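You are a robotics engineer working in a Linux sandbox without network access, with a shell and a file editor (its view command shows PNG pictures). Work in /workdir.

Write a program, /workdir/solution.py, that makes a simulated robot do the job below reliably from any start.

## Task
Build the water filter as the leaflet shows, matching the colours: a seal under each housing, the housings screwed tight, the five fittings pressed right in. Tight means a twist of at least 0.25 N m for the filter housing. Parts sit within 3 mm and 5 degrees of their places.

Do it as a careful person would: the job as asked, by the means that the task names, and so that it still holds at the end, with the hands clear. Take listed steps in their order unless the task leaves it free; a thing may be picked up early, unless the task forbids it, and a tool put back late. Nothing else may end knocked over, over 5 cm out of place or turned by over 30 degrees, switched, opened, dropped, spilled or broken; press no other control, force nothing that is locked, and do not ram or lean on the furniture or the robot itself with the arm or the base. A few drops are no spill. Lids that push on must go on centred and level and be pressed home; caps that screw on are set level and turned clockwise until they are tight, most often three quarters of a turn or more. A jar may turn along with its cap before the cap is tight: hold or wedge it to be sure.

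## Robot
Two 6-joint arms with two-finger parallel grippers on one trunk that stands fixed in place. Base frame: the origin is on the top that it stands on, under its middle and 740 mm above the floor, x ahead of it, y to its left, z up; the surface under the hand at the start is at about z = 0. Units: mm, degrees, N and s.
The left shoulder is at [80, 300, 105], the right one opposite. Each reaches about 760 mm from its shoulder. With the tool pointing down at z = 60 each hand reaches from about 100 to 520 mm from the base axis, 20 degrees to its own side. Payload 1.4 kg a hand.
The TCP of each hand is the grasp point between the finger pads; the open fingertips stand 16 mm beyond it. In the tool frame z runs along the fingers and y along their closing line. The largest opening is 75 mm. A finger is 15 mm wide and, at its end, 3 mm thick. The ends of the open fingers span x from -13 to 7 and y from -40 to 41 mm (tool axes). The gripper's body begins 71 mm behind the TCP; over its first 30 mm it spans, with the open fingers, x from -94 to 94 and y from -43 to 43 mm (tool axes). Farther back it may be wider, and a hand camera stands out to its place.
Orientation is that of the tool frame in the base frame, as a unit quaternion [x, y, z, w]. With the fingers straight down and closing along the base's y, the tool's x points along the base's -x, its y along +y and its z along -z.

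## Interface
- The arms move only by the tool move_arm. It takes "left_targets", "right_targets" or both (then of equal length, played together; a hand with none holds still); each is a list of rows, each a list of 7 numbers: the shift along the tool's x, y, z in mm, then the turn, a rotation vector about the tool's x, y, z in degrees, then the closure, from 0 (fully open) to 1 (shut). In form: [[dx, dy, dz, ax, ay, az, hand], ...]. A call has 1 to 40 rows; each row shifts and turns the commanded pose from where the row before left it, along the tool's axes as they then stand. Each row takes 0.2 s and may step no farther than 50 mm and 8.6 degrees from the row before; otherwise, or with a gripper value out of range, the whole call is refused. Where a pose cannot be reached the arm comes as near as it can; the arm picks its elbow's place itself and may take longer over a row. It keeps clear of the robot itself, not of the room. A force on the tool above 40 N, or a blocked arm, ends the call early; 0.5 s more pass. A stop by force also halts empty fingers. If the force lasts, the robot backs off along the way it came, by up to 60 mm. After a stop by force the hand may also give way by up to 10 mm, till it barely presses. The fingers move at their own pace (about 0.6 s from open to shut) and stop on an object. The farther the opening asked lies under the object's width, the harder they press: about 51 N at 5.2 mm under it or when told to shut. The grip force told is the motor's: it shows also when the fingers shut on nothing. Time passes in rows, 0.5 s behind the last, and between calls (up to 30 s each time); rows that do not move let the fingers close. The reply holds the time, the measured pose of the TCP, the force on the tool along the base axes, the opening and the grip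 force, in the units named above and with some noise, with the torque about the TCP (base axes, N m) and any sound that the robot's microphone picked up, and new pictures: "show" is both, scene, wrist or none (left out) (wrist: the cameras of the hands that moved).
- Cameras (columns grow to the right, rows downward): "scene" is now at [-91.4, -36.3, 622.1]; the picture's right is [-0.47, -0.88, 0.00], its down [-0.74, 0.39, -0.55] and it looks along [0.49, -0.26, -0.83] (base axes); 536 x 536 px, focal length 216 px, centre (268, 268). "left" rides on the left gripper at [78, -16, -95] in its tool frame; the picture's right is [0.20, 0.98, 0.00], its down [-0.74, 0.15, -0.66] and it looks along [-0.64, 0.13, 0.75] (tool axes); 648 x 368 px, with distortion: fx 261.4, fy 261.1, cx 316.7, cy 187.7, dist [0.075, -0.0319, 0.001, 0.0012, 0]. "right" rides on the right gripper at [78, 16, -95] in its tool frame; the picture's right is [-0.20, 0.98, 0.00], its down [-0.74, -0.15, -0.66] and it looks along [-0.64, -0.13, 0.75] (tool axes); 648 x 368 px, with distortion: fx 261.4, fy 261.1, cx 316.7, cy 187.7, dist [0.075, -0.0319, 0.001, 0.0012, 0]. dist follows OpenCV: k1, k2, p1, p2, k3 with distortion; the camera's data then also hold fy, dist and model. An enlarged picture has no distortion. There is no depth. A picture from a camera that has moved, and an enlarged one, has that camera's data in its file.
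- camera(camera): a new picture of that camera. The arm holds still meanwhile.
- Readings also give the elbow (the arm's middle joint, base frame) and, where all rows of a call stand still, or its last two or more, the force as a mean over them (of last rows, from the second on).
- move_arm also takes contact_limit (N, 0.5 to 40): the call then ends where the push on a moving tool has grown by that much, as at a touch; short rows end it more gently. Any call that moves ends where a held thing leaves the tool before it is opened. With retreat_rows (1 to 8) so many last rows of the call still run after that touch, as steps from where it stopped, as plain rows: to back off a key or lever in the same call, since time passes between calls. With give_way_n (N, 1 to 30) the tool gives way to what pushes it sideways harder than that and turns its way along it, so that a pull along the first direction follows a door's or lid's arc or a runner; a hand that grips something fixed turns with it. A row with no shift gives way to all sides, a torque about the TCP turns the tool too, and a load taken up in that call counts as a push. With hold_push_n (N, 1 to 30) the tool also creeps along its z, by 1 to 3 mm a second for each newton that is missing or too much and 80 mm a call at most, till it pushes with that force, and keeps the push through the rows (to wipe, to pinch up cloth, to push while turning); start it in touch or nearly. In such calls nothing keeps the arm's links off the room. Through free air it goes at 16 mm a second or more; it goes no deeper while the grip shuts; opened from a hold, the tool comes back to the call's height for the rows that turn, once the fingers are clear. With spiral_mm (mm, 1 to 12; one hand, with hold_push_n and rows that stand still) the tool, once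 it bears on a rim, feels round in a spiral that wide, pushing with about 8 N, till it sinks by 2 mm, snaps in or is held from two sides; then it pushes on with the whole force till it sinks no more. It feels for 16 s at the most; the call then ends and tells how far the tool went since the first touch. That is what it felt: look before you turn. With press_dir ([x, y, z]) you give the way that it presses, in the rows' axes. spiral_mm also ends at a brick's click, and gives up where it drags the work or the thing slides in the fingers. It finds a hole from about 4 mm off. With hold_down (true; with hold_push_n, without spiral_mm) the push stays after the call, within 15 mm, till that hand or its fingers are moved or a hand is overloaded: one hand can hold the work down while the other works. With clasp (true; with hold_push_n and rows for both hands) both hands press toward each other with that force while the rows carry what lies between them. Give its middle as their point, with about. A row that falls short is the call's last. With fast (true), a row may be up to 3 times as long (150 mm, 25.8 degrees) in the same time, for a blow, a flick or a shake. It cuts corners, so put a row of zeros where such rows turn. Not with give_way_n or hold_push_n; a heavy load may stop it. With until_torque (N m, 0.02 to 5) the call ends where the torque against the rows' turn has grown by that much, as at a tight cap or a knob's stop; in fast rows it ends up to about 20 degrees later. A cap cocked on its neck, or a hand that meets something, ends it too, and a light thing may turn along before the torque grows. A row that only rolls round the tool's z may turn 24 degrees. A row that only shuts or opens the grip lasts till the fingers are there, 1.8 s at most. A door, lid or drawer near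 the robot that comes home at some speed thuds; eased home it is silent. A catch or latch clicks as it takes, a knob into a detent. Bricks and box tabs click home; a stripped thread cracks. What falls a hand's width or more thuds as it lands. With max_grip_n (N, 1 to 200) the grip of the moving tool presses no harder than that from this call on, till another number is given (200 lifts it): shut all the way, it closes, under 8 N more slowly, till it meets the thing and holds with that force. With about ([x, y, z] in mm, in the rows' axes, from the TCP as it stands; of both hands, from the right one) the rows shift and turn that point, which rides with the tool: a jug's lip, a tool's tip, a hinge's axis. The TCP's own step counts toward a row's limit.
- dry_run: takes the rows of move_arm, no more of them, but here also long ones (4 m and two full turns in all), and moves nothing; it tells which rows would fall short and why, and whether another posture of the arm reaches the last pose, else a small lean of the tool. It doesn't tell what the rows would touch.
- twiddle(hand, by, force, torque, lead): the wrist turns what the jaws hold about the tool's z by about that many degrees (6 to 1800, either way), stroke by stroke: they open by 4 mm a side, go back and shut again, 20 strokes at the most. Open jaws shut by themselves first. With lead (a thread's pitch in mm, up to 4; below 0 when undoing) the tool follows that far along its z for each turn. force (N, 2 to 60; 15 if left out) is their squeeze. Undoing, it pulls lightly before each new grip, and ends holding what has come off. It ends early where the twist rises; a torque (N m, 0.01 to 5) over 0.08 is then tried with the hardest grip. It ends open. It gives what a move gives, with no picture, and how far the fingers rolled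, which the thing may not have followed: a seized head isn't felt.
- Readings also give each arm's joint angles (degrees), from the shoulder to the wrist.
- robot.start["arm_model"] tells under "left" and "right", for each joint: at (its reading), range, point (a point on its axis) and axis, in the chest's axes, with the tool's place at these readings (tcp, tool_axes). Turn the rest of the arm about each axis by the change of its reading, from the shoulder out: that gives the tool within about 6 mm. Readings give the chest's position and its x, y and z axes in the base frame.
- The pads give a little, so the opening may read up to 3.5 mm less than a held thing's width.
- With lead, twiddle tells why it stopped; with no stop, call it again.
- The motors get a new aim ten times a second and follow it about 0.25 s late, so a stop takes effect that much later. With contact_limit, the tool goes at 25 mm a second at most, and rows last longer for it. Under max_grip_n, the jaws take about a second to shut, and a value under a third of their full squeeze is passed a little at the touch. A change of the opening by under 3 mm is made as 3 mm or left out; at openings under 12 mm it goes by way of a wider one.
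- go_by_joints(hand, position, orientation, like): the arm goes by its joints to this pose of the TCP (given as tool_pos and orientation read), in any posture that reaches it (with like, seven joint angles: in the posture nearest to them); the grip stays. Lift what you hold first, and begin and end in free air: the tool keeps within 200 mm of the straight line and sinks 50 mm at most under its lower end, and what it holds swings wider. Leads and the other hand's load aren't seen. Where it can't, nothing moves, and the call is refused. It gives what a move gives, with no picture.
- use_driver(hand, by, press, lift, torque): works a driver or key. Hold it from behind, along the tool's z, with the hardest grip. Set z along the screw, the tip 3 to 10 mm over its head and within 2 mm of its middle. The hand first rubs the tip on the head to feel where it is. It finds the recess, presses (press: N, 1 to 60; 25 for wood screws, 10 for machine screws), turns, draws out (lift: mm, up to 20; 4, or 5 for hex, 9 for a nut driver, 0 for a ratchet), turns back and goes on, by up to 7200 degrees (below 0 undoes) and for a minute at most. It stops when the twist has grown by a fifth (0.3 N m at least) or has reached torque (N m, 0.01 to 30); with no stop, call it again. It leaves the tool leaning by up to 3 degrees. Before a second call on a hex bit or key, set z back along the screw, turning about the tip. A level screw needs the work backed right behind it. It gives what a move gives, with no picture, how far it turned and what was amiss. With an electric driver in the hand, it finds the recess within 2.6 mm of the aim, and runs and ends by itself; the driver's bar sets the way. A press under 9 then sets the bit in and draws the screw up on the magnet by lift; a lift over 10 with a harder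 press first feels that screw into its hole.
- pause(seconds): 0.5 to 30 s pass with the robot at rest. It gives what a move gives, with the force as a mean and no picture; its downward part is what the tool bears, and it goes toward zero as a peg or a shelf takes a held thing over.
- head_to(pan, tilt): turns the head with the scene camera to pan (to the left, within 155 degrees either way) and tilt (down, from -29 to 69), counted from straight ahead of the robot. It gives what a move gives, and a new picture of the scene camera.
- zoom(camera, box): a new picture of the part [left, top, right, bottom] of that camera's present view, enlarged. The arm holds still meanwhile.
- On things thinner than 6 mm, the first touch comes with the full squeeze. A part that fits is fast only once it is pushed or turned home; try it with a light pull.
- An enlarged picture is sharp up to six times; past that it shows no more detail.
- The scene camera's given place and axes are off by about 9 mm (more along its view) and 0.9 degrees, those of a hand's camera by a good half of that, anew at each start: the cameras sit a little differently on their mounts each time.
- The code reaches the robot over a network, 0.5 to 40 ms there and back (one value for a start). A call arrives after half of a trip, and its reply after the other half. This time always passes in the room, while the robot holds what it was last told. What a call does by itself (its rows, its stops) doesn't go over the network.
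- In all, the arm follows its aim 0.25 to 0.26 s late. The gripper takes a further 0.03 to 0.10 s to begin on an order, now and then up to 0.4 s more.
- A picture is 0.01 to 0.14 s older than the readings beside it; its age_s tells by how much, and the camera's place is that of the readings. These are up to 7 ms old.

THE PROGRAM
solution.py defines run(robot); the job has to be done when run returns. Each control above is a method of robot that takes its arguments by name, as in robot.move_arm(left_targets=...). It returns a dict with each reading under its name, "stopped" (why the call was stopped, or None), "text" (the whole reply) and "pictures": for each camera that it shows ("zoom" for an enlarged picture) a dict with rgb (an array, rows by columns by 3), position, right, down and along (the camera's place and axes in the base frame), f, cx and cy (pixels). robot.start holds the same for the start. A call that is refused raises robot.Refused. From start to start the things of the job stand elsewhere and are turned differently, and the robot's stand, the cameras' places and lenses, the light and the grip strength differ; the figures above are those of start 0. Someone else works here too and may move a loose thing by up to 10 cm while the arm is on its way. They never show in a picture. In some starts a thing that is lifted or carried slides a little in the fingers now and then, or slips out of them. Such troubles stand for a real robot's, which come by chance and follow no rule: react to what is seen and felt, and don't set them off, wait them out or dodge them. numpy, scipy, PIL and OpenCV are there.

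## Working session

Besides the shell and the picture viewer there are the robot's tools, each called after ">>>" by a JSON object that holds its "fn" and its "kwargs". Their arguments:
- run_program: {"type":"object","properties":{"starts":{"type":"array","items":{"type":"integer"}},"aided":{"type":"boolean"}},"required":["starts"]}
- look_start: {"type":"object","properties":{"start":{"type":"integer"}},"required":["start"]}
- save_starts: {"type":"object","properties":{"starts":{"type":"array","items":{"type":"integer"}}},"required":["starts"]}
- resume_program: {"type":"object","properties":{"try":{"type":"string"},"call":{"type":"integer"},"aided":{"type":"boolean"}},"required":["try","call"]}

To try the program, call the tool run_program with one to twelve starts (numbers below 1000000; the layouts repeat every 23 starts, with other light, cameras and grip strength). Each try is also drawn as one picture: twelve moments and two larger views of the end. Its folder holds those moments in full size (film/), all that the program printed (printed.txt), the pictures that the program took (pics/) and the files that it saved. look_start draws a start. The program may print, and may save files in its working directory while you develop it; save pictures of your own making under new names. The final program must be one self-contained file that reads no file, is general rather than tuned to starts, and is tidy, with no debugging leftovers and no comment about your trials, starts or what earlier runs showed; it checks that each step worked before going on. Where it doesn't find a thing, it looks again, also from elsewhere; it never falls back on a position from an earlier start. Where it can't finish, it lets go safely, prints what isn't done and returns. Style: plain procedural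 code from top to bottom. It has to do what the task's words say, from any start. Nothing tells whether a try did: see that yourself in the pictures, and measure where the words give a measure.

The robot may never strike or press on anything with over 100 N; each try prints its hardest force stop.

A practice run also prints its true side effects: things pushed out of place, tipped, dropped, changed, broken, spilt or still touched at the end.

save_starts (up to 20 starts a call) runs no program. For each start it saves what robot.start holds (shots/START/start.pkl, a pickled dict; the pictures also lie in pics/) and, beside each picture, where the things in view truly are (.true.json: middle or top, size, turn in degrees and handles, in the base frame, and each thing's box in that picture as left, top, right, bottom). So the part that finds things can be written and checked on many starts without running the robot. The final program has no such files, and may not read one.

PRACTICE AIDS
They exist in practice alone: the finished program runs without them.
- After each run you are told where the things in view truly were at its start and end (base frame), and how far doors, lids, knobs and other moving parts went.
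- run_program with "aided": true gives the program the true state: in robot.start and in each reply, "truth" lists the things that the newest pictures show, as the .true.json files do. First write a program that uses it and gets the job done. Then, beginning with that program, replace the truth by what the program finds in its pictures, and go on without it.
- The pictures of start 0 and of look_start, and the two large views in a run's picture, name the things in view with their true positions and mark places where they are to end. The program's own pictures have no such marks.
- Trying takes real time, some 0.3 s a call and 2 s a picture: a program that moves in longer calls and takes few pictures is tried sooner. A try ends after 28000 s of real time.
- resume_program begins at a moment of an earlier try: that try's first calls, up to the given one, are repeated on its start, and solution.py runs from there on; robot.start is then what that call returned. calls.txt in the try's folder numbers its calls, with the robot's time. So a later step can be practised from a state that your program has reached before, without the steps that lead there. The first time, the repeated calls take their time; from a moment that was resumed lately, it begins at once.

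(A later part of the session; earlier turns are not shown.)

```bash
cd /workdir; wc -l src/*.py; ls runs | tail -20; cat src/a_*.py src/b_*.py
```

```text
  164 src/a_geometry.py
  177 src/b_shapes.py
  218 src/c_vision.py
   90 src/d_body.py
  125 src/e_paths.py
  209 src/f_motion.py
  156 src/g_survey.py
   71 src/h_calibrate.py
  193 src/i_grasps.py
  146 src/j_search.py
  112 src/k_handling.py
  236 src/l_mounting.py
   66 src/z_run.py
 1963 total
026_start1
027_start1
027_start14
027_start22
027_start7
028_start7
029_start14
029_start15
029_start18
029_start22
029_start7
029_start9
030_start15
030_start22
030_start9
031_start22
032_start22
033_start22
034_start22
035_start22
"""Builds the water filter: seals, cartridges, housings and fittings, in the leaflet's order.

Units are mm, rad and N. A pose is a 4x4 matrix; most helpers also take stacks of them.
"""
from types import SimpleNamespace

import cv2
import numpy as np
from scipy.optimize import least_squares
from scipy.sparse.csgraph import dijkstra
from scipy.spatial.transform import Rotation

DEG = np.pi / 180
UP = np.array([0., 0., 1.])
RNG = np.random.default_rng(0)
now = SimpleNamespace()  # the robot, its arms and what is known of the table


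def require(condition, complaint):
    """Breaks off the present attempt unless the condition holds."""
    if not condition:
        raise RuntimeError(complaint)


def attempt(step, *args):
    """Carries out a step and tells whether it went through."""
    try:
        step(*args)
    except RuntimeError as setback:
        print('Setback:', setback)
        print('   at', len(now.log), [f.name for f in traceback.extract_tb(setback.__traceback__)][1:-1])  #dbg
        return False
    return True


# ---------------------------------------------------------------- poses

def unit(v):
    return v / np.maximum(np.linalg.norm(v, axis=-1, keepdims=True), 1e-12)


def size(v):
    return np.linalg.norm(v, axis=-1)


def wrap(angle):
    return (angle + np.pi) % (2 * np.pi) - np.pi


def shift(x, y, z):
    x, y, z = np.broadcast_arrays(x, y, z)
    T = np.zeros(x.shape + (4, 4)) + np.eye(4)
    T[..., 0, 3], T[..., 1, 3], T[..., 2, 3] = x, y, z
    return T


def turn(axis, angle):
    angle = np.asarray(angle, float)
    i, j = (axis + 1) % 3, (axis + 2) % 3
    T = np.zeros(angle.shape + (4, 4)) + np.eye(4)
    T[..., i, i] = T[..., j, j] = np.cos(angle)
    T[..., j, i] = np.sin(angle)
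    T[..., i, j] = -T[..., j, i]
    return T


def inv(T):
    S = np.zeros_like(T) + np.eye(4)
    S[..., :3, :3] = np.swapaxes(T[..., :3, :3], -1, -2)
    S[..., :3, 3:] = -S[..., :3, :3] @ T[..., :3, 3:]
    return S


def apply(T, points):
    return np.asarray(points, float) @ T[:3, :3].T + T[:3, 3]


def twist(v):
    """The pose made of a shift v[:3] and a rotation vector v[3:]."""
    v = np.array(v, float)
    T = shift(v[..., 0], v[..., 1], v[..., 2])
    T[..., :3, :3] = Rotation.from_rotvec(v[..., 3:].reshape(-1, 3)).as_matrix().reshape(v.shape[:-1] + (3, 3))
    return T


def untwist(T):
    w = Rotation.from_matrix(T[..., :3, :3].reshape(-1, 3, 3)).as_rotvec().reshape(T.shape[:-2] + (3,))
    return np.concatenate([T[..., :3, 3], w], -1)


def levelled(T):
    """The nearest pose that stands flat on the table."""
    return shift(T[0, 3], T[1, 3], 0) @ turn(2, np.arctan2(T[1, 0], T[0, 0]))


def raised(T, height):
    return shift(0, 0, height) @ T


def angle_between(a, b):
    return np.arccos(np.clip((a * b).sum(-1), -1, 1))


# ---------------------------------------------------------------- the arms

SIDE = {'right': 1, 'left': -1}
AXES = [2, 1, 1, 1, 2, 0]
LINKS = [shift(0, 0, 0), shift(20, 0, 105), shift(0, 0, 264), shift(245, 0, 60), shift(74, 0, 0), shift(0, 0, 0)]
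TOOL = shift(166.3, 0, -44) @ turn(1, 90 * DEG)
LOW = np.radians([-140, -88, -88, -88, -88, -118])
HIGH = np.radians([140, 118, 85, 88, 88, 118])
MASSES = [(1, 1.5, (0, 0, 130)), (2, 1., (120, 0, 50)), (3, .45, (50, 0, 30)), (4, .4, (20, 0, 0)), (5, .7, (80, 0, -20))]
PARK = np.radians([0, -30, -20, 50, 0, 0])


def frames(hand, q):
    """The frames of the six joints and of the tool."""
    T, out = shift(60, -300 * SIDE[hand], 0), []
    for i in range(6):
        T = T @ LINKS[i] @ turn(AXES[i], q[..., i])
        out.append(T)
    return out + [T @ TOOL]


def forward(hand, q):
    return frames(hand, q)[6]


def inverse(hand, T):
    """Joint angles for tool poses, and the room left to the nearest limit (below 0: out of reach)."""
    x, y, z = T[..., :3, 0], T[..., :3, 1], T[..., :3, 2]
    wrist = T[..., :3, 3] - 166.3 * z - 44 * x - [60, -300 * SIDE[hand], 105]
    q1 = np.arctan2(wrist[..., 1], wrist[..., 0])
    c, s = np.cos(q1), np.sin(q1)
    q5 = np.arcsin(np.clip(z[..., 1] * c - z[..., 0] * s, -1, 1))
    pitch = np.arctan2(-z[..., 2], z[..., 0] * c + z[..., 1] * s)
    radius = size(wrist[..., :2])
    out, high = radius - 20 - 74 * np.cos(pitch), wrist[..., 2] + 74 * np.sin(pitch)
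    span, fore = np.hypot(out, high), np.hypot(245, 60)
    at_shoulder = (264 ** 2 + span ** 2 - fore ** 2) / (2 * 264 * span)
    at_elbow = (264 ** 2 + fore ** 2 - span ** 2) / (2 * 264 * fore)
    q2 = np.arctan2(out, high) - np.arccos(np.clip(at_shoulder, -1, 1))
    q3 = np.pi / 2 - np.arccos(np.clip(at_elbow, -1, 1)) + np.arctan2(60, 245)
    top = np.stack([np.sin(pitch) * c, np.sin(pitch) * s, np.cos(pitch)], -1)
    q6 = np.arctan2((y * top).sum(-1), -(x * top).sum(-1))
    q = np.stack([q1, q2, q3, wrap(pitch - q2 - q3), q5, q6], -1)
    room = np.minimum(np.minimum(q - LOW, HIGH - q).min(-1), (radius - 50) / 300)
    return q, np.where(abs(at_shoulder) > 1, -1, np.minimum(room, 78 * DEG - abs(q5)))


def jacobian(hand, q, point):
    """How a point on the tool (m) and the tool's turn (rad) follow each joint; a row for each joint."""
    F = frames(hand, q)
    axes = np.stack([F[i][..., :3, AXES[i]] for i in range(6)], -2)
    arms = np.stack([point - F[i][..., :3, 3] for i in range(6)], -2)
    return np.concatenate([np.cross(axes, arms) / 1000, axes], -1)


def gravity_load(hand, q):
    """The torque of the arm's own weight on each joint, in N m."""
    F, load = frames(hand, q), np.zeros(q.shape)
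    for link, mass, centre in MASSES:
        load[..., :link + 1] -= 9.81 * mass * jacobian(hand, q, F[link][..., :3, :] @ (*centre, 1))[..., :link + 1, 2]
    return load


# ---------------------------------------------------------------- the things of the job

# Colours as log(R/G), log(B/G) and a range of log brightness, all counted from the table's.
TINTS = {'table': (0, 0, -.62, .6), 'white': (.17, -.15, -.3, 2), 'black': (.1, -.05, -4, -.7),
         'red': (.85, -.17, -2, 2), 'orange': (.68, -.74, -2, 2), 'yellow': (.24, -.86, -2, 2),
         'wood': (.39, -.49, -2, 2), 'green': (-.42, -.55, -2, 2), 'blue': (-.27, .36, -2, 2),
         'clear': (-.16, .17, -.5, 2)}
COLOURS = list(TINTS) + ['brass', 'chrome', 'hole']
LOOKS_LIKE = {'brass': dict(wood=1, yellow=1, orange=1), 'clear': dict(blue=1), 'blue': dict(clear=.4),
              'yellow': dict(wood=.5), 'orange': dict(wood=.5), 'chrome': dict.fromkeys(TINTS, 1),
              'hole': dict(wood=1, black=1)}
MATCH = np.array([[LOOKS_LIKE.get(colour, {}).get(tint, tint == colour) for tint in TINTS] for colour in COLOURS], 'f')


def quads(rings, colour):
    faces = np.stack([rings[:-1, :-1], rings[:-1, 1:], rings[1:, 1:], rings[1:, :-1]], 2).reshape(-1, 4, 3)
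    return faces, np.full(len(faces), COLOURS.index(colour))


def lathe(profile, colour, T=np.eye(4), sides=24):
    r, z = np.array(profile, float).T[..., None]
    a = np.linspace(0, 2 * np.pi, sides + 1)
    return quads(apply(T, np.stack([r * np.cos(a), r * np.sin(a), z + 0 * a], -1)), colour)


def block(low, high, colour):
    square = [(1, 0), (1, 1), (0, 1), (0, 0), (1, 0)]
    rings = np.array([[(.5, .5, 0)] * 5, [(*s, 0) for s in square], [(*s, 1) for s in square], [(.5, .5, 1)] * 5])
    return quads(low + rings * np.subtract(high, low), colour)


def tube(path, radius, colour):
    """A pipe along a path in the y-z plane."""
    steps = unit(np.diff(path, axis=0))
    side = np.cross(unit(np.r_[steps[:1], steps[1:] + steps[:-1], steps[-1:]]), [1, 0, 0])
    a = np.linspace(0, 2 * np.pi, 17)[:, None]
    rings = path[:, None] + radius * (np.cos(a) * [1, 0, 0] + np.sin(a) * side[:, None])
    return quads(np.r_[0 * rings[:1] + path[0], rings, 0 * rings[:1] + path[-1]], colour)


def mesh(*pieces):
    """Faces with their normals and colours, and the edges between them."""
    faces, colour = (np.concatenate(x) for x in zip(*pieces))
    area = np.cross(faces[:, 2] - faces[:, 0], faces[:, 3] - faces[:, 1]) / 2
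    normal = unit(area)
    corners, waiting, shared = np.round(faces * 50 + .123).astype(int), {}, []
    for face in range(len(faces)):
        for k in range(4):
            a, b = corners[face, k].tobytes(), corners[face, (k + 1) % 4].tobytes()
            if a != b and (b, a) in waiting:
                shared.append((face, k, waiting.pop((b, a))))
            else:
                waiting[a, b] = face
    one, k, other = np.array(shared).T
    return dict(faces=faces, normal=normal, area=size(area), colour=colour, rough=.3, one=one, other=other,
                start=faces[one, k], end=faces[one, (k + 1) % 4],
                crease=((normal[one] * normal[other]).sum(1) < .65) | (colour[one] != colour[other]))


def can(radius, z0, z1, T=np.eye(4)):
    """A cylinder as an obstacle: its pose and half sizes."""
    return T @ shift(0, 0, (z0 + z1) / 2), np.array([radius, (z1 - z0) / 2])


def box(low, high):
    return shift(*np.add(low, high) / 2), np.subtract(high, low) / 2


def stem(radius):
    return [(0, 0), (radius - .8, 0), (radius, .8), (radius, 15)]


def across(width, heights, depths, spins=(0,), aside=0, spare=15, leans=(*range(-120, 121, 10), -45, 45), cost=0):
    """Grips across a thing's axis, which lies that deep beyond the TCP: tool pose, width, opening and cost."""
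    return [(turn(2, spin * DEG) @ shift(0, aside, height) @ turn(1, (180 + lean) * DEG) @ shift(0, 0, -depth),
             width, min(width + spare, 75), cost + .06 * depth)
            for spin in spins for height in heights for depth in depths for lean in leans]


def shape(pieces, solids, keys, anchor, least, grain, rests, grips=(), is_round=True):
    """A kind of thing. Its z axis points up when it is mounted, from its lowest point.

    It is sought as a patch of a key colour, of at least that area, round its anchor, in steps of grain.
    rests are the ways it can lie, as (tilt, spin) in degrees.
    """
    m = mesh(*pieces)
    points = np.concatenate([m['start'] + k / 6 * (m['end'] - m['start']) for k in range(7)])
    poses = [turn(1, tilt * DEG) @ turn(2, spin * DEG) for tilt, spin in rests]
    m.update(solids=solids, keys=[COLOURS.index(key) for key in keys.split()], anchor=np.array(anchor, float),
             least=least, grain=grain, grips=grips, round=is_round, centre=np.array([0, 0, points[:, 2].max() / 2]),
             reach=size(np.ptp(points, axis=0)) / 2, dots=points[np.unique(points // 12, axis=0, return_index=True)[1]],
             fine=points[np.unique(points // 4, axis=0, return_index=True)[1]],
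             rests=[raised(T, -apply(T, points)[:, 2].min()) for T in poses])
    return m


def cartridge(colour):
    profile = [(5.6, 0), (18.1, 0), (18.1, 8), (17.6, 8.1), (17.6, 86.9), (18.1, 87), (18.1, 95), (5.6, 95), (5.6, 0)]
    return shape([lathe(profile, colour, sides=32)], [can(18, 0, 95)], colour, (0, 0, 60), 600, 5, [(0, 0), (90, 0)],
                 across(36, (50,), (0,), spare=20) + across(36, (66, 82), (0,), spare=20, cost=.3))


NECKS = {colour: shift(87 * (k - 1), 30.5, 0) for k, colour in enumerate(['yellow', 'black', 'orange'])}
SOCKETS = {name: (shift(54 * (k - 2), -45.45, 0), colour, bore) for k, (name, colour, bore) in enumerate(
    [('elbow', 'blue', 5.05), ('gauge', 'black', 4.65), ('bung', 'red', 6.), ('knob', 'green', 3.75), ('spout', 'chrome', 6.9)])}
DECK, NECK_TOP, SPIGOT_TOP, SOCKET_TOP, RACK_TOP = 30., 44.8, 53., 47.8, 24.
RACK_HOLES = [(-83.5, -29.7, 7.), (-30, 25, 4.), (15, -29.5, 4.7), (50, 25, 6.3), (95, -29.5, 5.3)]
NOZZLE = shift(0, 0, 31) @ turn(0, 90 * DEG)
BEND = np.linspace(0, np.pi / 2, 7)
SWAN = np.r_[[(0, 0, 34)], np.c_[0 * BEND, 27 * np.cos(BEND) - 27, 104.3 + 27 * np.sin(BEND)],
             np.c_[0 * BEND, -43.3 - 17 * np.sin(BEND), 114.3 + 17 * np.cos(BEND)], [(0, -60.3, 99)]]

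SHAPES = {
    'base': shape(
        [lathe([(19.5, DECK), (22.7, DECK), (22.7, NECK_TOP), (19.5, NECK_TOP), (19.5, DECK)], colour, T, 32)
         for colour, T in NECKS.items()]
        + [lathe([(4.95, DECK), (4.95, 50), (3, SPIGOT_TOP), (0, SPIGOT_TOP)], colour, T, 16) for colour, T in NECKS.items()]
        + [lathe([(11.45, DECK), (11.45, SOCKET_TOP), (bore, SOCKET_TOP), (bore, DECK)], colour, T)
           for T, colour, bore in SOCKETS.values()],
        [box((-135, -68, 0), (135, 68, DECK))] + [can(22.7, 0, NECK_TOP, T) for T in NECKS.values()]
        + [can(5, 0, SPIGOT_TOP, T) for T in NECKS.values()] + [can(11.5, 0, SOCKET_TOP, T) for T, _, _ in SOCKETS.values()],
        'red', (0, -45.45, 42), 150, 3.5, [], is_round=False),
    'rack': shape(
        [block((-112, -47.3, 0), (112, 47.3, RACK_TOP), 'wood')]
        + [lathe([(r + more, 0), (r * more, 0)], colour, shift(x, y, RACK_TOP), 16)
           for x, y, r in RACK_HOLES[1:] for more, colour in ((1, 'wood'), (0, 'hole'))],
        [box((-112, -47.3, 0), (112, 47.3, RACK_TOP))], 'wood', (0, 0, RACK_TOP), 7000, 11, [(0, 0)], is_round=False),
    'board': shape([block((-120, -33, 0), (120, 33, 5), 'wood')],
                   [box((-120, -33, 0), (120, 33, 5))] + [can(26, 0, 16, shift(x, 0, 0)) for x in (-87, 0, 87)],
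                   'wood', (0, 0, 5), 3000, 11, [(0, 0)], is_round=False),
    'seal': shape(
        [lathe([(26.3 + 2.5 * np.sin(a), 2.5 - 2.6 * np.cos(a)) for a in np.arange(.5, 9) * np.pi / 4], 'red', sides=32)], [can(29, 0, 5)],
        'red', (0, 0, 5), 150, 2.2, [(0, 0)],
        [grip for lean in range(-30, 31, 10) for aside in (26, -26) for grip in across(
            4.7, (2 + abs(lean) / 8.5,), (16,), aside=aside, spare=13, leans=(lean,), cost=abs(lean) / 2.5 - 1)]),
    'yellow': cartridge('yellow'), 'black': cartridge('black'), 'orange': cartridge('orange'),
    'housing': shape(
        [lathe([(24.1, 14), (24.1, 0), (28.4, 0), (28.4, 14), (27.8, 14.1)], 'blue', sides=32),
         lathe([(27.8, 14.1), (27.8, 92)], 'clear', sides=32),
         lathe([(27.8, 92), (27.8, 103), (24.7, 106), (0, 106)], 'blue', sides=32),
         lathe([(0, 92), (24.1, 92), (24.1, 14)], 'clear', sides=32)],
        [can(28.3, 0, 106)], 'blue', (0, 0, 99), 350, 6, [(0, 0), (90, 0), (180, 0)],
        across(56, (50, 70), (0,), spare=19) + across(56, (36, 90), (0,), spare=19, cost=.5)),
    'elbow': shape(
        [lathe(stem(4.75) + [(8.9, 15), (8.9, 36.6), (5.9, 41), (0, 41)], 'blue'),
         lathe([(6.3, 0), (6.3, 23.2), (5.4, 24.2), (0, 24.2)], 'blue', NOZZLE)],
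        [can(4.75, 0, 15), can(9, 15, 41), can(6.3, 0, 24.2, NOZZLE)], 'blue', (0, 0, 29), 120, 2.5, [(90, 0), (90, 180)],
        across(33, (31,), (6, 10, 12.5), (0,), -7.6) + across(33, (31,), (6, 10, 12.5), (180,), 7.6)
        + across(18, (28,), (2, 8), (90, 270)), False),
    'gauge': shape(
        [lathe(stem(4.25) + [(6, 15), (6, 21)], 'brass'), lathe([(6, 21), (17, 21), (17, 37), (15.3, 37)], 'black', sides=32),
         lathe([(15.3, 37), (0, 37)], 'white', sides=32)],
        [can(5, 0, 21), can(17, 21, 37)], 'black white', (0, 0, 27), 100, 2.5, [(90, 0), (58, 0), (180, 0), (0, 0)],
        across(34, (29, 32), (3, 8, 11))),
    'bung': shape(
        [lathe(stem(5.45) + [(10, 15), (10, 29.5), (7.5, 32), (0, 32)], 'red')],
        [can(5.5, 0, 15), can(10.3, 15, 32)], 'red', (0, 0, 22), 100, 2.5, [(90, 0), (72, 0), (180, 0), (0, 0)],
        across(20.5, (22, 25), (6, 10, 12.5))),
    'knob': shape(
        [lathe(stem(3.3), 'brass'), lathe([(3.3, 15), (8.9, 15), (8.9, 21), (0, 21)], 'green'),
         lathe([(0, 21), (15, 21), (15, 34.3), (12.1, 38), (0, 38)], 'green', sides=6)],
        [can(3.3, 0, 15), can(9, 15, 21), can(15, 21, 38)], 'green', (0, 0, 29), 150, 3,
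        [(90, 30), (90, 0), (60, 0), (60, 30), (180, 0)],
        across(28, (28,), (3, 7, 11))),
    'spout': shape(
        [lathe(stem(6.5) + [(10, 15), (10, 31), (6.8, 34), (0, 34)], 'chrome'), tube(SWAN, 4.7, 'chrome')],
        [can(6.5, 0, 15), can(10, 15, 34), can(5, 34, 115), box((-5, -65, 118), (5, -5, 136)), can(5, 99, 125, shift(0, -60, 0))],
        '', (0, 0, 25), 100, 3, [(90, 0), (90, 180)],
        across(20, (26,), (8,), range(0, 360, 15), spare=22, leans=range(-90, 91, 10))
        + [grip for height in (48, 70, 92)
           for grip in across(9.4, (height,), (3,), range(0, 360, 15), spare=26, leans=range(-60, 91, 15), cost=height / 30)], False),
}
SHAPES['base']['rests'] = [np.eye(4)]
SHAPES['housing']['rough'] = .5
SHAPES['spout']['centre'] = np.array([0, 0, 25.])
```

```bash
cd /workdir; cat src/d_*.py src/e_*.py
```

```text
# ---------------------------------------------------------------- the robot's body and what it must keep off

# The finger along the tool's z: where its sloping edge lies and how thick it is.
FINGER_Z = np.array([-62, -50, -40, -20, 0, 16.])
FINGER_BACK = np.array([-94, -92, -62, -38, -20, -7.5])
FINGER_THICK = np.array([27, 27, 22, 14, 8, 3.])


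def finger_balls():
    balls = []
    for z in (14.5, 10, 4, -3, -11, -20, -31, -43, -53):
        r, back = np.interp(z, FINGER_Z, FINGER_THICK) / 2, np.interp(z, FINGER_Z, FINGER_BACK)
        count = int(np.ceil((7 - back - 2 * r) / max(1.7 * r, 6))) + 1
        balls += [(x, r, z, r) for x in np.linspace(back + r, 7 - r, count)]
    return np.array(balls)


FINGER = finger_balls()
PALM = np.array([(x, y, -73, 13) for x in (-83, -57, -30, -4) for y in (-32, 0, 32)]
                + [(-44, 0, z, 32) for z in (-105, -135, -166)]
                + [(-75, 0, -92, 19), (10, 5, -103, 8), (35, 9, -101, 8), (58, 13, -99, 8), (83, 17, -99, 18)])
ARM = [(1, (0, 0, z), 38) for z in (0, 55, 105, 155, 205)] + [(1, (0, 0, 264), 52), (2, (35, 0, 45), 52)] \
    + [(2, (x, 0, 60), 35) for x in (95, 145, 195)] + [(2, (245, 0, 60), 44), (3, (35, 0, 45), 36), (3, (74, 0, 60), 42)]
FIXTURES = [can(30, 0, 450, turn(1, -17 * DEG)), can(56, 0, 14), can(42, 0, 50)] + [
    solid for y in (-300, 300) for solid in (box((24, y - 100, 0), (96, y + 100, 8)), can(44, 0, 70, shift(60, y, 0)))]
# The fixtures with the room that the robot keeps round them by itself.
BODY = [can(46, 0, 450, turn(1, -17 * DEG)), can(66, -200, 52)] + [
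    solid for y in (-300, 300) for solid in (box((8, y - 122, -200), (112, y + 122, 28)), can(64, 0, 90, shift(60, y, 0)))]


def hand_balls(hand, opening):
    """Balls (x, y, z, radius) that fill the hand, in the tool's frame; the fingers come first."""
    finger = FINGER + [0, opening / 2, 0, 0]
    return np.r_[finger, finger * [1, -1, 1, 1], PALM * [1, SIDE[hand], 1, 1]]


def body_balls(hand, q, balls):
    """Centres and radii of the given balls on the tool and of the arm's balls, for a stack of postures."""
    F = frames(hand, q)
    arm = np.stack([F[link][..., :3, :] @ (*centre, 1) for link, centre, _ in ARM], -2)
    tool = balls[:, :3] @ np.swapaxes(F[6][..., :3, :3], -1, -2) + F[6][..., None, :3, 3]
    return np.concatenate([tool, arm], -2), np.r_[balls[:, 3], [r for _, _, r in ARM]]


def hand_faces(opening):
    """The hand as its own camera sees it, a little oversize, in the tool's frame."""
    faces = [block((-94, -50, -84), (11, 50, -61), 'black')[0]]
    for side in (1, -1):
        rings = np.array([[(9, -.8, z), (9, t + 2.5, z), (x - 2, t + 2.5, z), (x - 2, -.8, z), (9, -.8, z)]
                          for z, x, t in zip(FINGER_Z + [0, 0, 0, 0, 0, 3], FINGER_BACK, FINGER_THICK)])
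        rings = np.r_[rings, 0 * rings[:1] + rings[-1].mean(0)] + [0, opening / 2, 0]
        faces.append(quads(rings * [1, side, 1], 'black')[0][:, ::side])
    return np.concatenate(faces)


def distance(solid, points):
    T, half = solid
    local = (points - T[:3, 3]) @ T[:3, :3]
    if len(half) == 1:
        return size(local) - half[0]
    if len(half) == 2:
        local = np.stack([size(local[..., :2]), local[..., 2]], -1)
    over = abs(local) - half
    return size(np.maximum(over, 0)) + np.minimum(over.max(-1), 0)


def solids_of(kind, T):
    return [(T @ S, half) for S, half in SHAPES[kind]['solids']]


def cover(p, centres, radii, mask):
    """Marks in mask where balls lie in the picture."""
    ring = np.array([(np.cos(a), np.sin(a)) for a in np.arange(12) * np.pi / 6])
    for centre, r in zip(apply(inv(p['pose']), centres), radii):
        if centre[2] > r + 20:
            across = unit(np.cross(centre, (0, 1, 0)))
            rim = centre + 1.04 * r * ring @ np.array([across, np.cross(unit(centre), across)])
            cv2.fillConvexPoly(mask, np.clip(pixel(p, rim), -9000, 9000).astype(np.int32), 1)


def cover_solids(p, solids, margin, mask):
    a = np.arange(16) * np.pi / 8
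    for T, half in solids:
        h = half + margin
        foot = h[0] * np.c_[np.cos(a), np.sin(a)] if len(h) == 2 else h[:2] * [(1, 1), (1, -1), (-1, 1), (-1, -1)]
        corners = apply(inv(p['pose']) @ T, [(x, y, z) for x, y in foot for z in (-h[-1], h[-1])])
        if corners[:, 2].min() > 20:
            cv2.fillConvexPoly(mask, cv2.convexHull(np.clip(pixel(p, corners), -9000, 9000).astype(np.int32)), 1)


# ---------------------------------------------------------------- keeping clear

CELL = 4.
CELLS = np.stack(np.meshgrid(np.arange(-100, 800, CELL), np.arange(-900, 800, CELL), 0, indexing='ij'), -1)[:, :, 0]
SWEEP = np.array([400, 400, 350, 250, 200, 130])  # how far the hand goes for each radian of a joint
ROOMY = 26


def other_hand(hand):
    return 'left' if hand == 'right' else 'right'


def obstacles(hand, but=()):
    """The solids that this arm must keep off: the fixtures, the things on the table and the other, parked arm."""
    other = other_hand(hand)
    centres, radii = body_balls(other, PARK, np.r_[hand_balls(other, 75)[-len(PALM):], [(-15, 0, -25, 55)]])
    return (BODY + solids_of('base', now.base) + [(shift(*c), np.array([r])) for c, r in zip(centres, radii)]
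            + [solid for thing in now.things if thing.pose is not None and not any(thing is it for it in but)
               for solid in solids_of(thing.kind, thing.pose)])


def gaps(centres, radii, solids):
    """The gap from each ball to the room and the solids; gaps over ROOMY are not told apart."""
    points, r = centres.reshape(-1, 3), np.resize(radii, centres.shape[:-1]).ravel()
    x, y, z = points.T.copy()
    gap = np.minimum(y - now.wall, ROOMY + r)
    for top, lean, field in now.fields:
        i = np.clip((x - lean * z - CELLS[0, 0, 0]) / CELL + .5, 0, field.shape[0] - 1).astype(int)
        j = np.clip((y - CELLS[0, 0, 1]) / CELL + .5, 0, field.shape[1] - 1).astype(int)
        gap = np.minimum(gap, np.sqrt(field[i, j] ** 2 + np.maximum(z - top, 0) ** 2))
    gap -= r
    low, high = (points - r[:, None]).min(0) - ROOMY, (points + r[:, None]).max(0) + ROOMY
    for T, half in solids:
        extent = abs(T[:3, :3]) @ half[[0, -2 % len(half), -1]]
        if (T[:3, 3] + extent > low).all() and (T[:3, 3] - extent < high).all():
            near = np.nonzero(abs(z - T[2, 3]) - r < extent[2] + ROOMY)[0]
            for k, along in enumerate((x, y)):
                near = near[abs(along[near] - T[k, 3]) - r[near] < extent[k] + ROOMY]
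            gap[near] = np.minimum(gap[near], distance((T, half), points[near]) - r[near])
    return gap.reshape(centres.shape[:-1])


def clearance(hand, q, balls, solids):
    """Three columns, for each posture: the gap at the fingertips, the gap elsewhere and the height above the table."""
    centres, radii = body_balls(hand, q, balls)
    own = np.nonzero((balls[:, 2] < -60) | (np.arange(len(balls)) % 6 == 0))[0]
    shoulder = slice(len(balls), len(balls) + 5)
    apart = size(centres[:, own, None] - centres[:, None, shoulder]) - radii[own, None] - radii[shoulder] - 12
    keep = np.r_[:len(balls), len(balls) + 2:len(radii)]
    gap, tips = gaps(centres[:, keep], radii[keep], solids), np.r_[balls[:, 2] > -25, np.zeros(len(ARM) - 2, bool)]
    return np.c_[gap[:, tips].min(1), np.minimum(gap[:, ~tips].min(1), apart.min((1, 2))), (centres[..., 2] - radii)[:, keep].min(1)]


def between(a, b, step):
    return a + (b - a) * np.linspace(0, 1, 2 + int(size((b - a) * SWEEP) / step))[1:, None]


def way_out(hand, q, balls, solids):
    """Short steps that lead from the posture q back and up, out of a narrow place."""
    path, gap = [q], clearance(hand, q[None], balls, solids)[0, :2].min()
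    while gap < ROOMY - 1 and len(path) < 9:
        here = forward(hand, path[-1])
        poses = raised(here, RNG.uniform(0, 9, 80)) @ twist(RNG.normal([0, 0, -5, 0, 0, 0], [4, 3, 5, .015, .04, .015], (80, 6)))
        steps, room = inverse(hand, poses)
        found = clearance(hand, steps, balls, solids).min(1)
        gain = found + (poses[:, :3, 3] - here[:3, 3]) @ (UP - here[:3, 2]) / 8 + np.minimum(room, 8 * DEG) / DEG
        gain[(room < DEG) | (found < gap - 1)] = -np.inf
        if np.isinf(gain.max()):
            break
        path.append(steps[gain.argmax()])
        gap = found[gain.argmax()]
    return path


def route(hand, start, goal, balls, solids):
    """Postures that lead from start to goal, high and well clear except near the two ends; None if there is no way."""
    leaving, arriving = way_out(hand, start, balls, solids), way_out(hand, goal, balls, solids)
    ends = start, goal = np.array([leaving[-1], arriving[-1]])
    at_ends = clearance(hand, ends, balls, solids)
    for wanted, slope in (((25, 25, 115), (.12, .12, .35)), ((18, 18, 50), (.06, .06, .15)), ((8, 10, 20), (.02, .02, .05))):
        def free(q):
            away = size((q[:, None] - ends) * SWEEP)[..., None]
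            need = np.minimum(wanted, (at_ends - 2 + away * slope).min(1))
            reachable = inverse(hand, forward(hand, q))
            return ((clearance(hand, q, balls, solids) >= need).all(1) & (size(reachable[0] - q) < .01)
                    & (reachable[1] > np.minimum(3 * DEG, away.min((1, 2)) / 2000)))

        share = np.clip(RNG.uniform(-.6, 1.6, (260, 1)), 0, 1)
        nodes, lift = start + share * (goal - start), RNG.random((260, 1))
        nodes += lift * ((PARK - nodes) * [0, 1, 1, 1, .3, 0] + RNG.normal(0, .3, nodes.shape) * RNG.random((260, 1)))
        nodes = np.r_[ends, nodes[free(nodes)]]
        lengths, checked = size((nodes[:, None] - nodes) * SWEEP) + 25, set()
        doubt = np.maximum(150 - clearance(hand, nodes, balls, solids)[:, 2], 0) / 2
        for _ in range(200):
            cost, before = dijkstra(lengths + doubt, indices=1, return_predecessors=True)
            if np.isinf(cost[0]):
                break
            chain = [0]
            while chain[-1] != 1:
                chain.append(before[chain[-1]])
            for a, b in zip(chain, chain[1:]):
                if (a, b) not in checked and not free(between(nodes[a], nodes[b], 14)).all():
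                    lengths[a, b] = lengths[b, a] = np.inf
                    doubt[[a, b]] += 80
                    break
                checked.add((a, b))
            else:
                return np.array(leaving[1:] + list(nodes[chain[1:-1]]) + arriving[::-1])
    return None


def viewpoints(hand, spot, near, far, steep, gap):
    """Postures from which the hand's camera sees a spot from above, between two distances, with a gap all round."""
    count = 6000
    around, tilt = RNG.uniform(0, 2 * np.pi, count), np.arccos(RNG.uniform(np.cos(steep), 1, count))
    camera = (shift(*spot) @ turn(2, around) @ turn(1, np.pi - tilt) @ shift(0, 0, -RNG.uniform(near, far, count))
              @ turn(2, RNG.uniform(0, 2 * np.pi, count)) @ turn(0, RNG.uniform(-.25, -.08, count)))
    q, room = inverse(hand, camera @ inv(now.arms[hand].eye))
    q = q[room > 8 * DEG][:400]
    if len(q):
        balls = carried(hand) + [0, 0, 0, max(gap - 20, 0)]
        q = q[clearance(hand, q, balls, obstacles(hand)).min(1) > min(gap, 20)]
    return q
```

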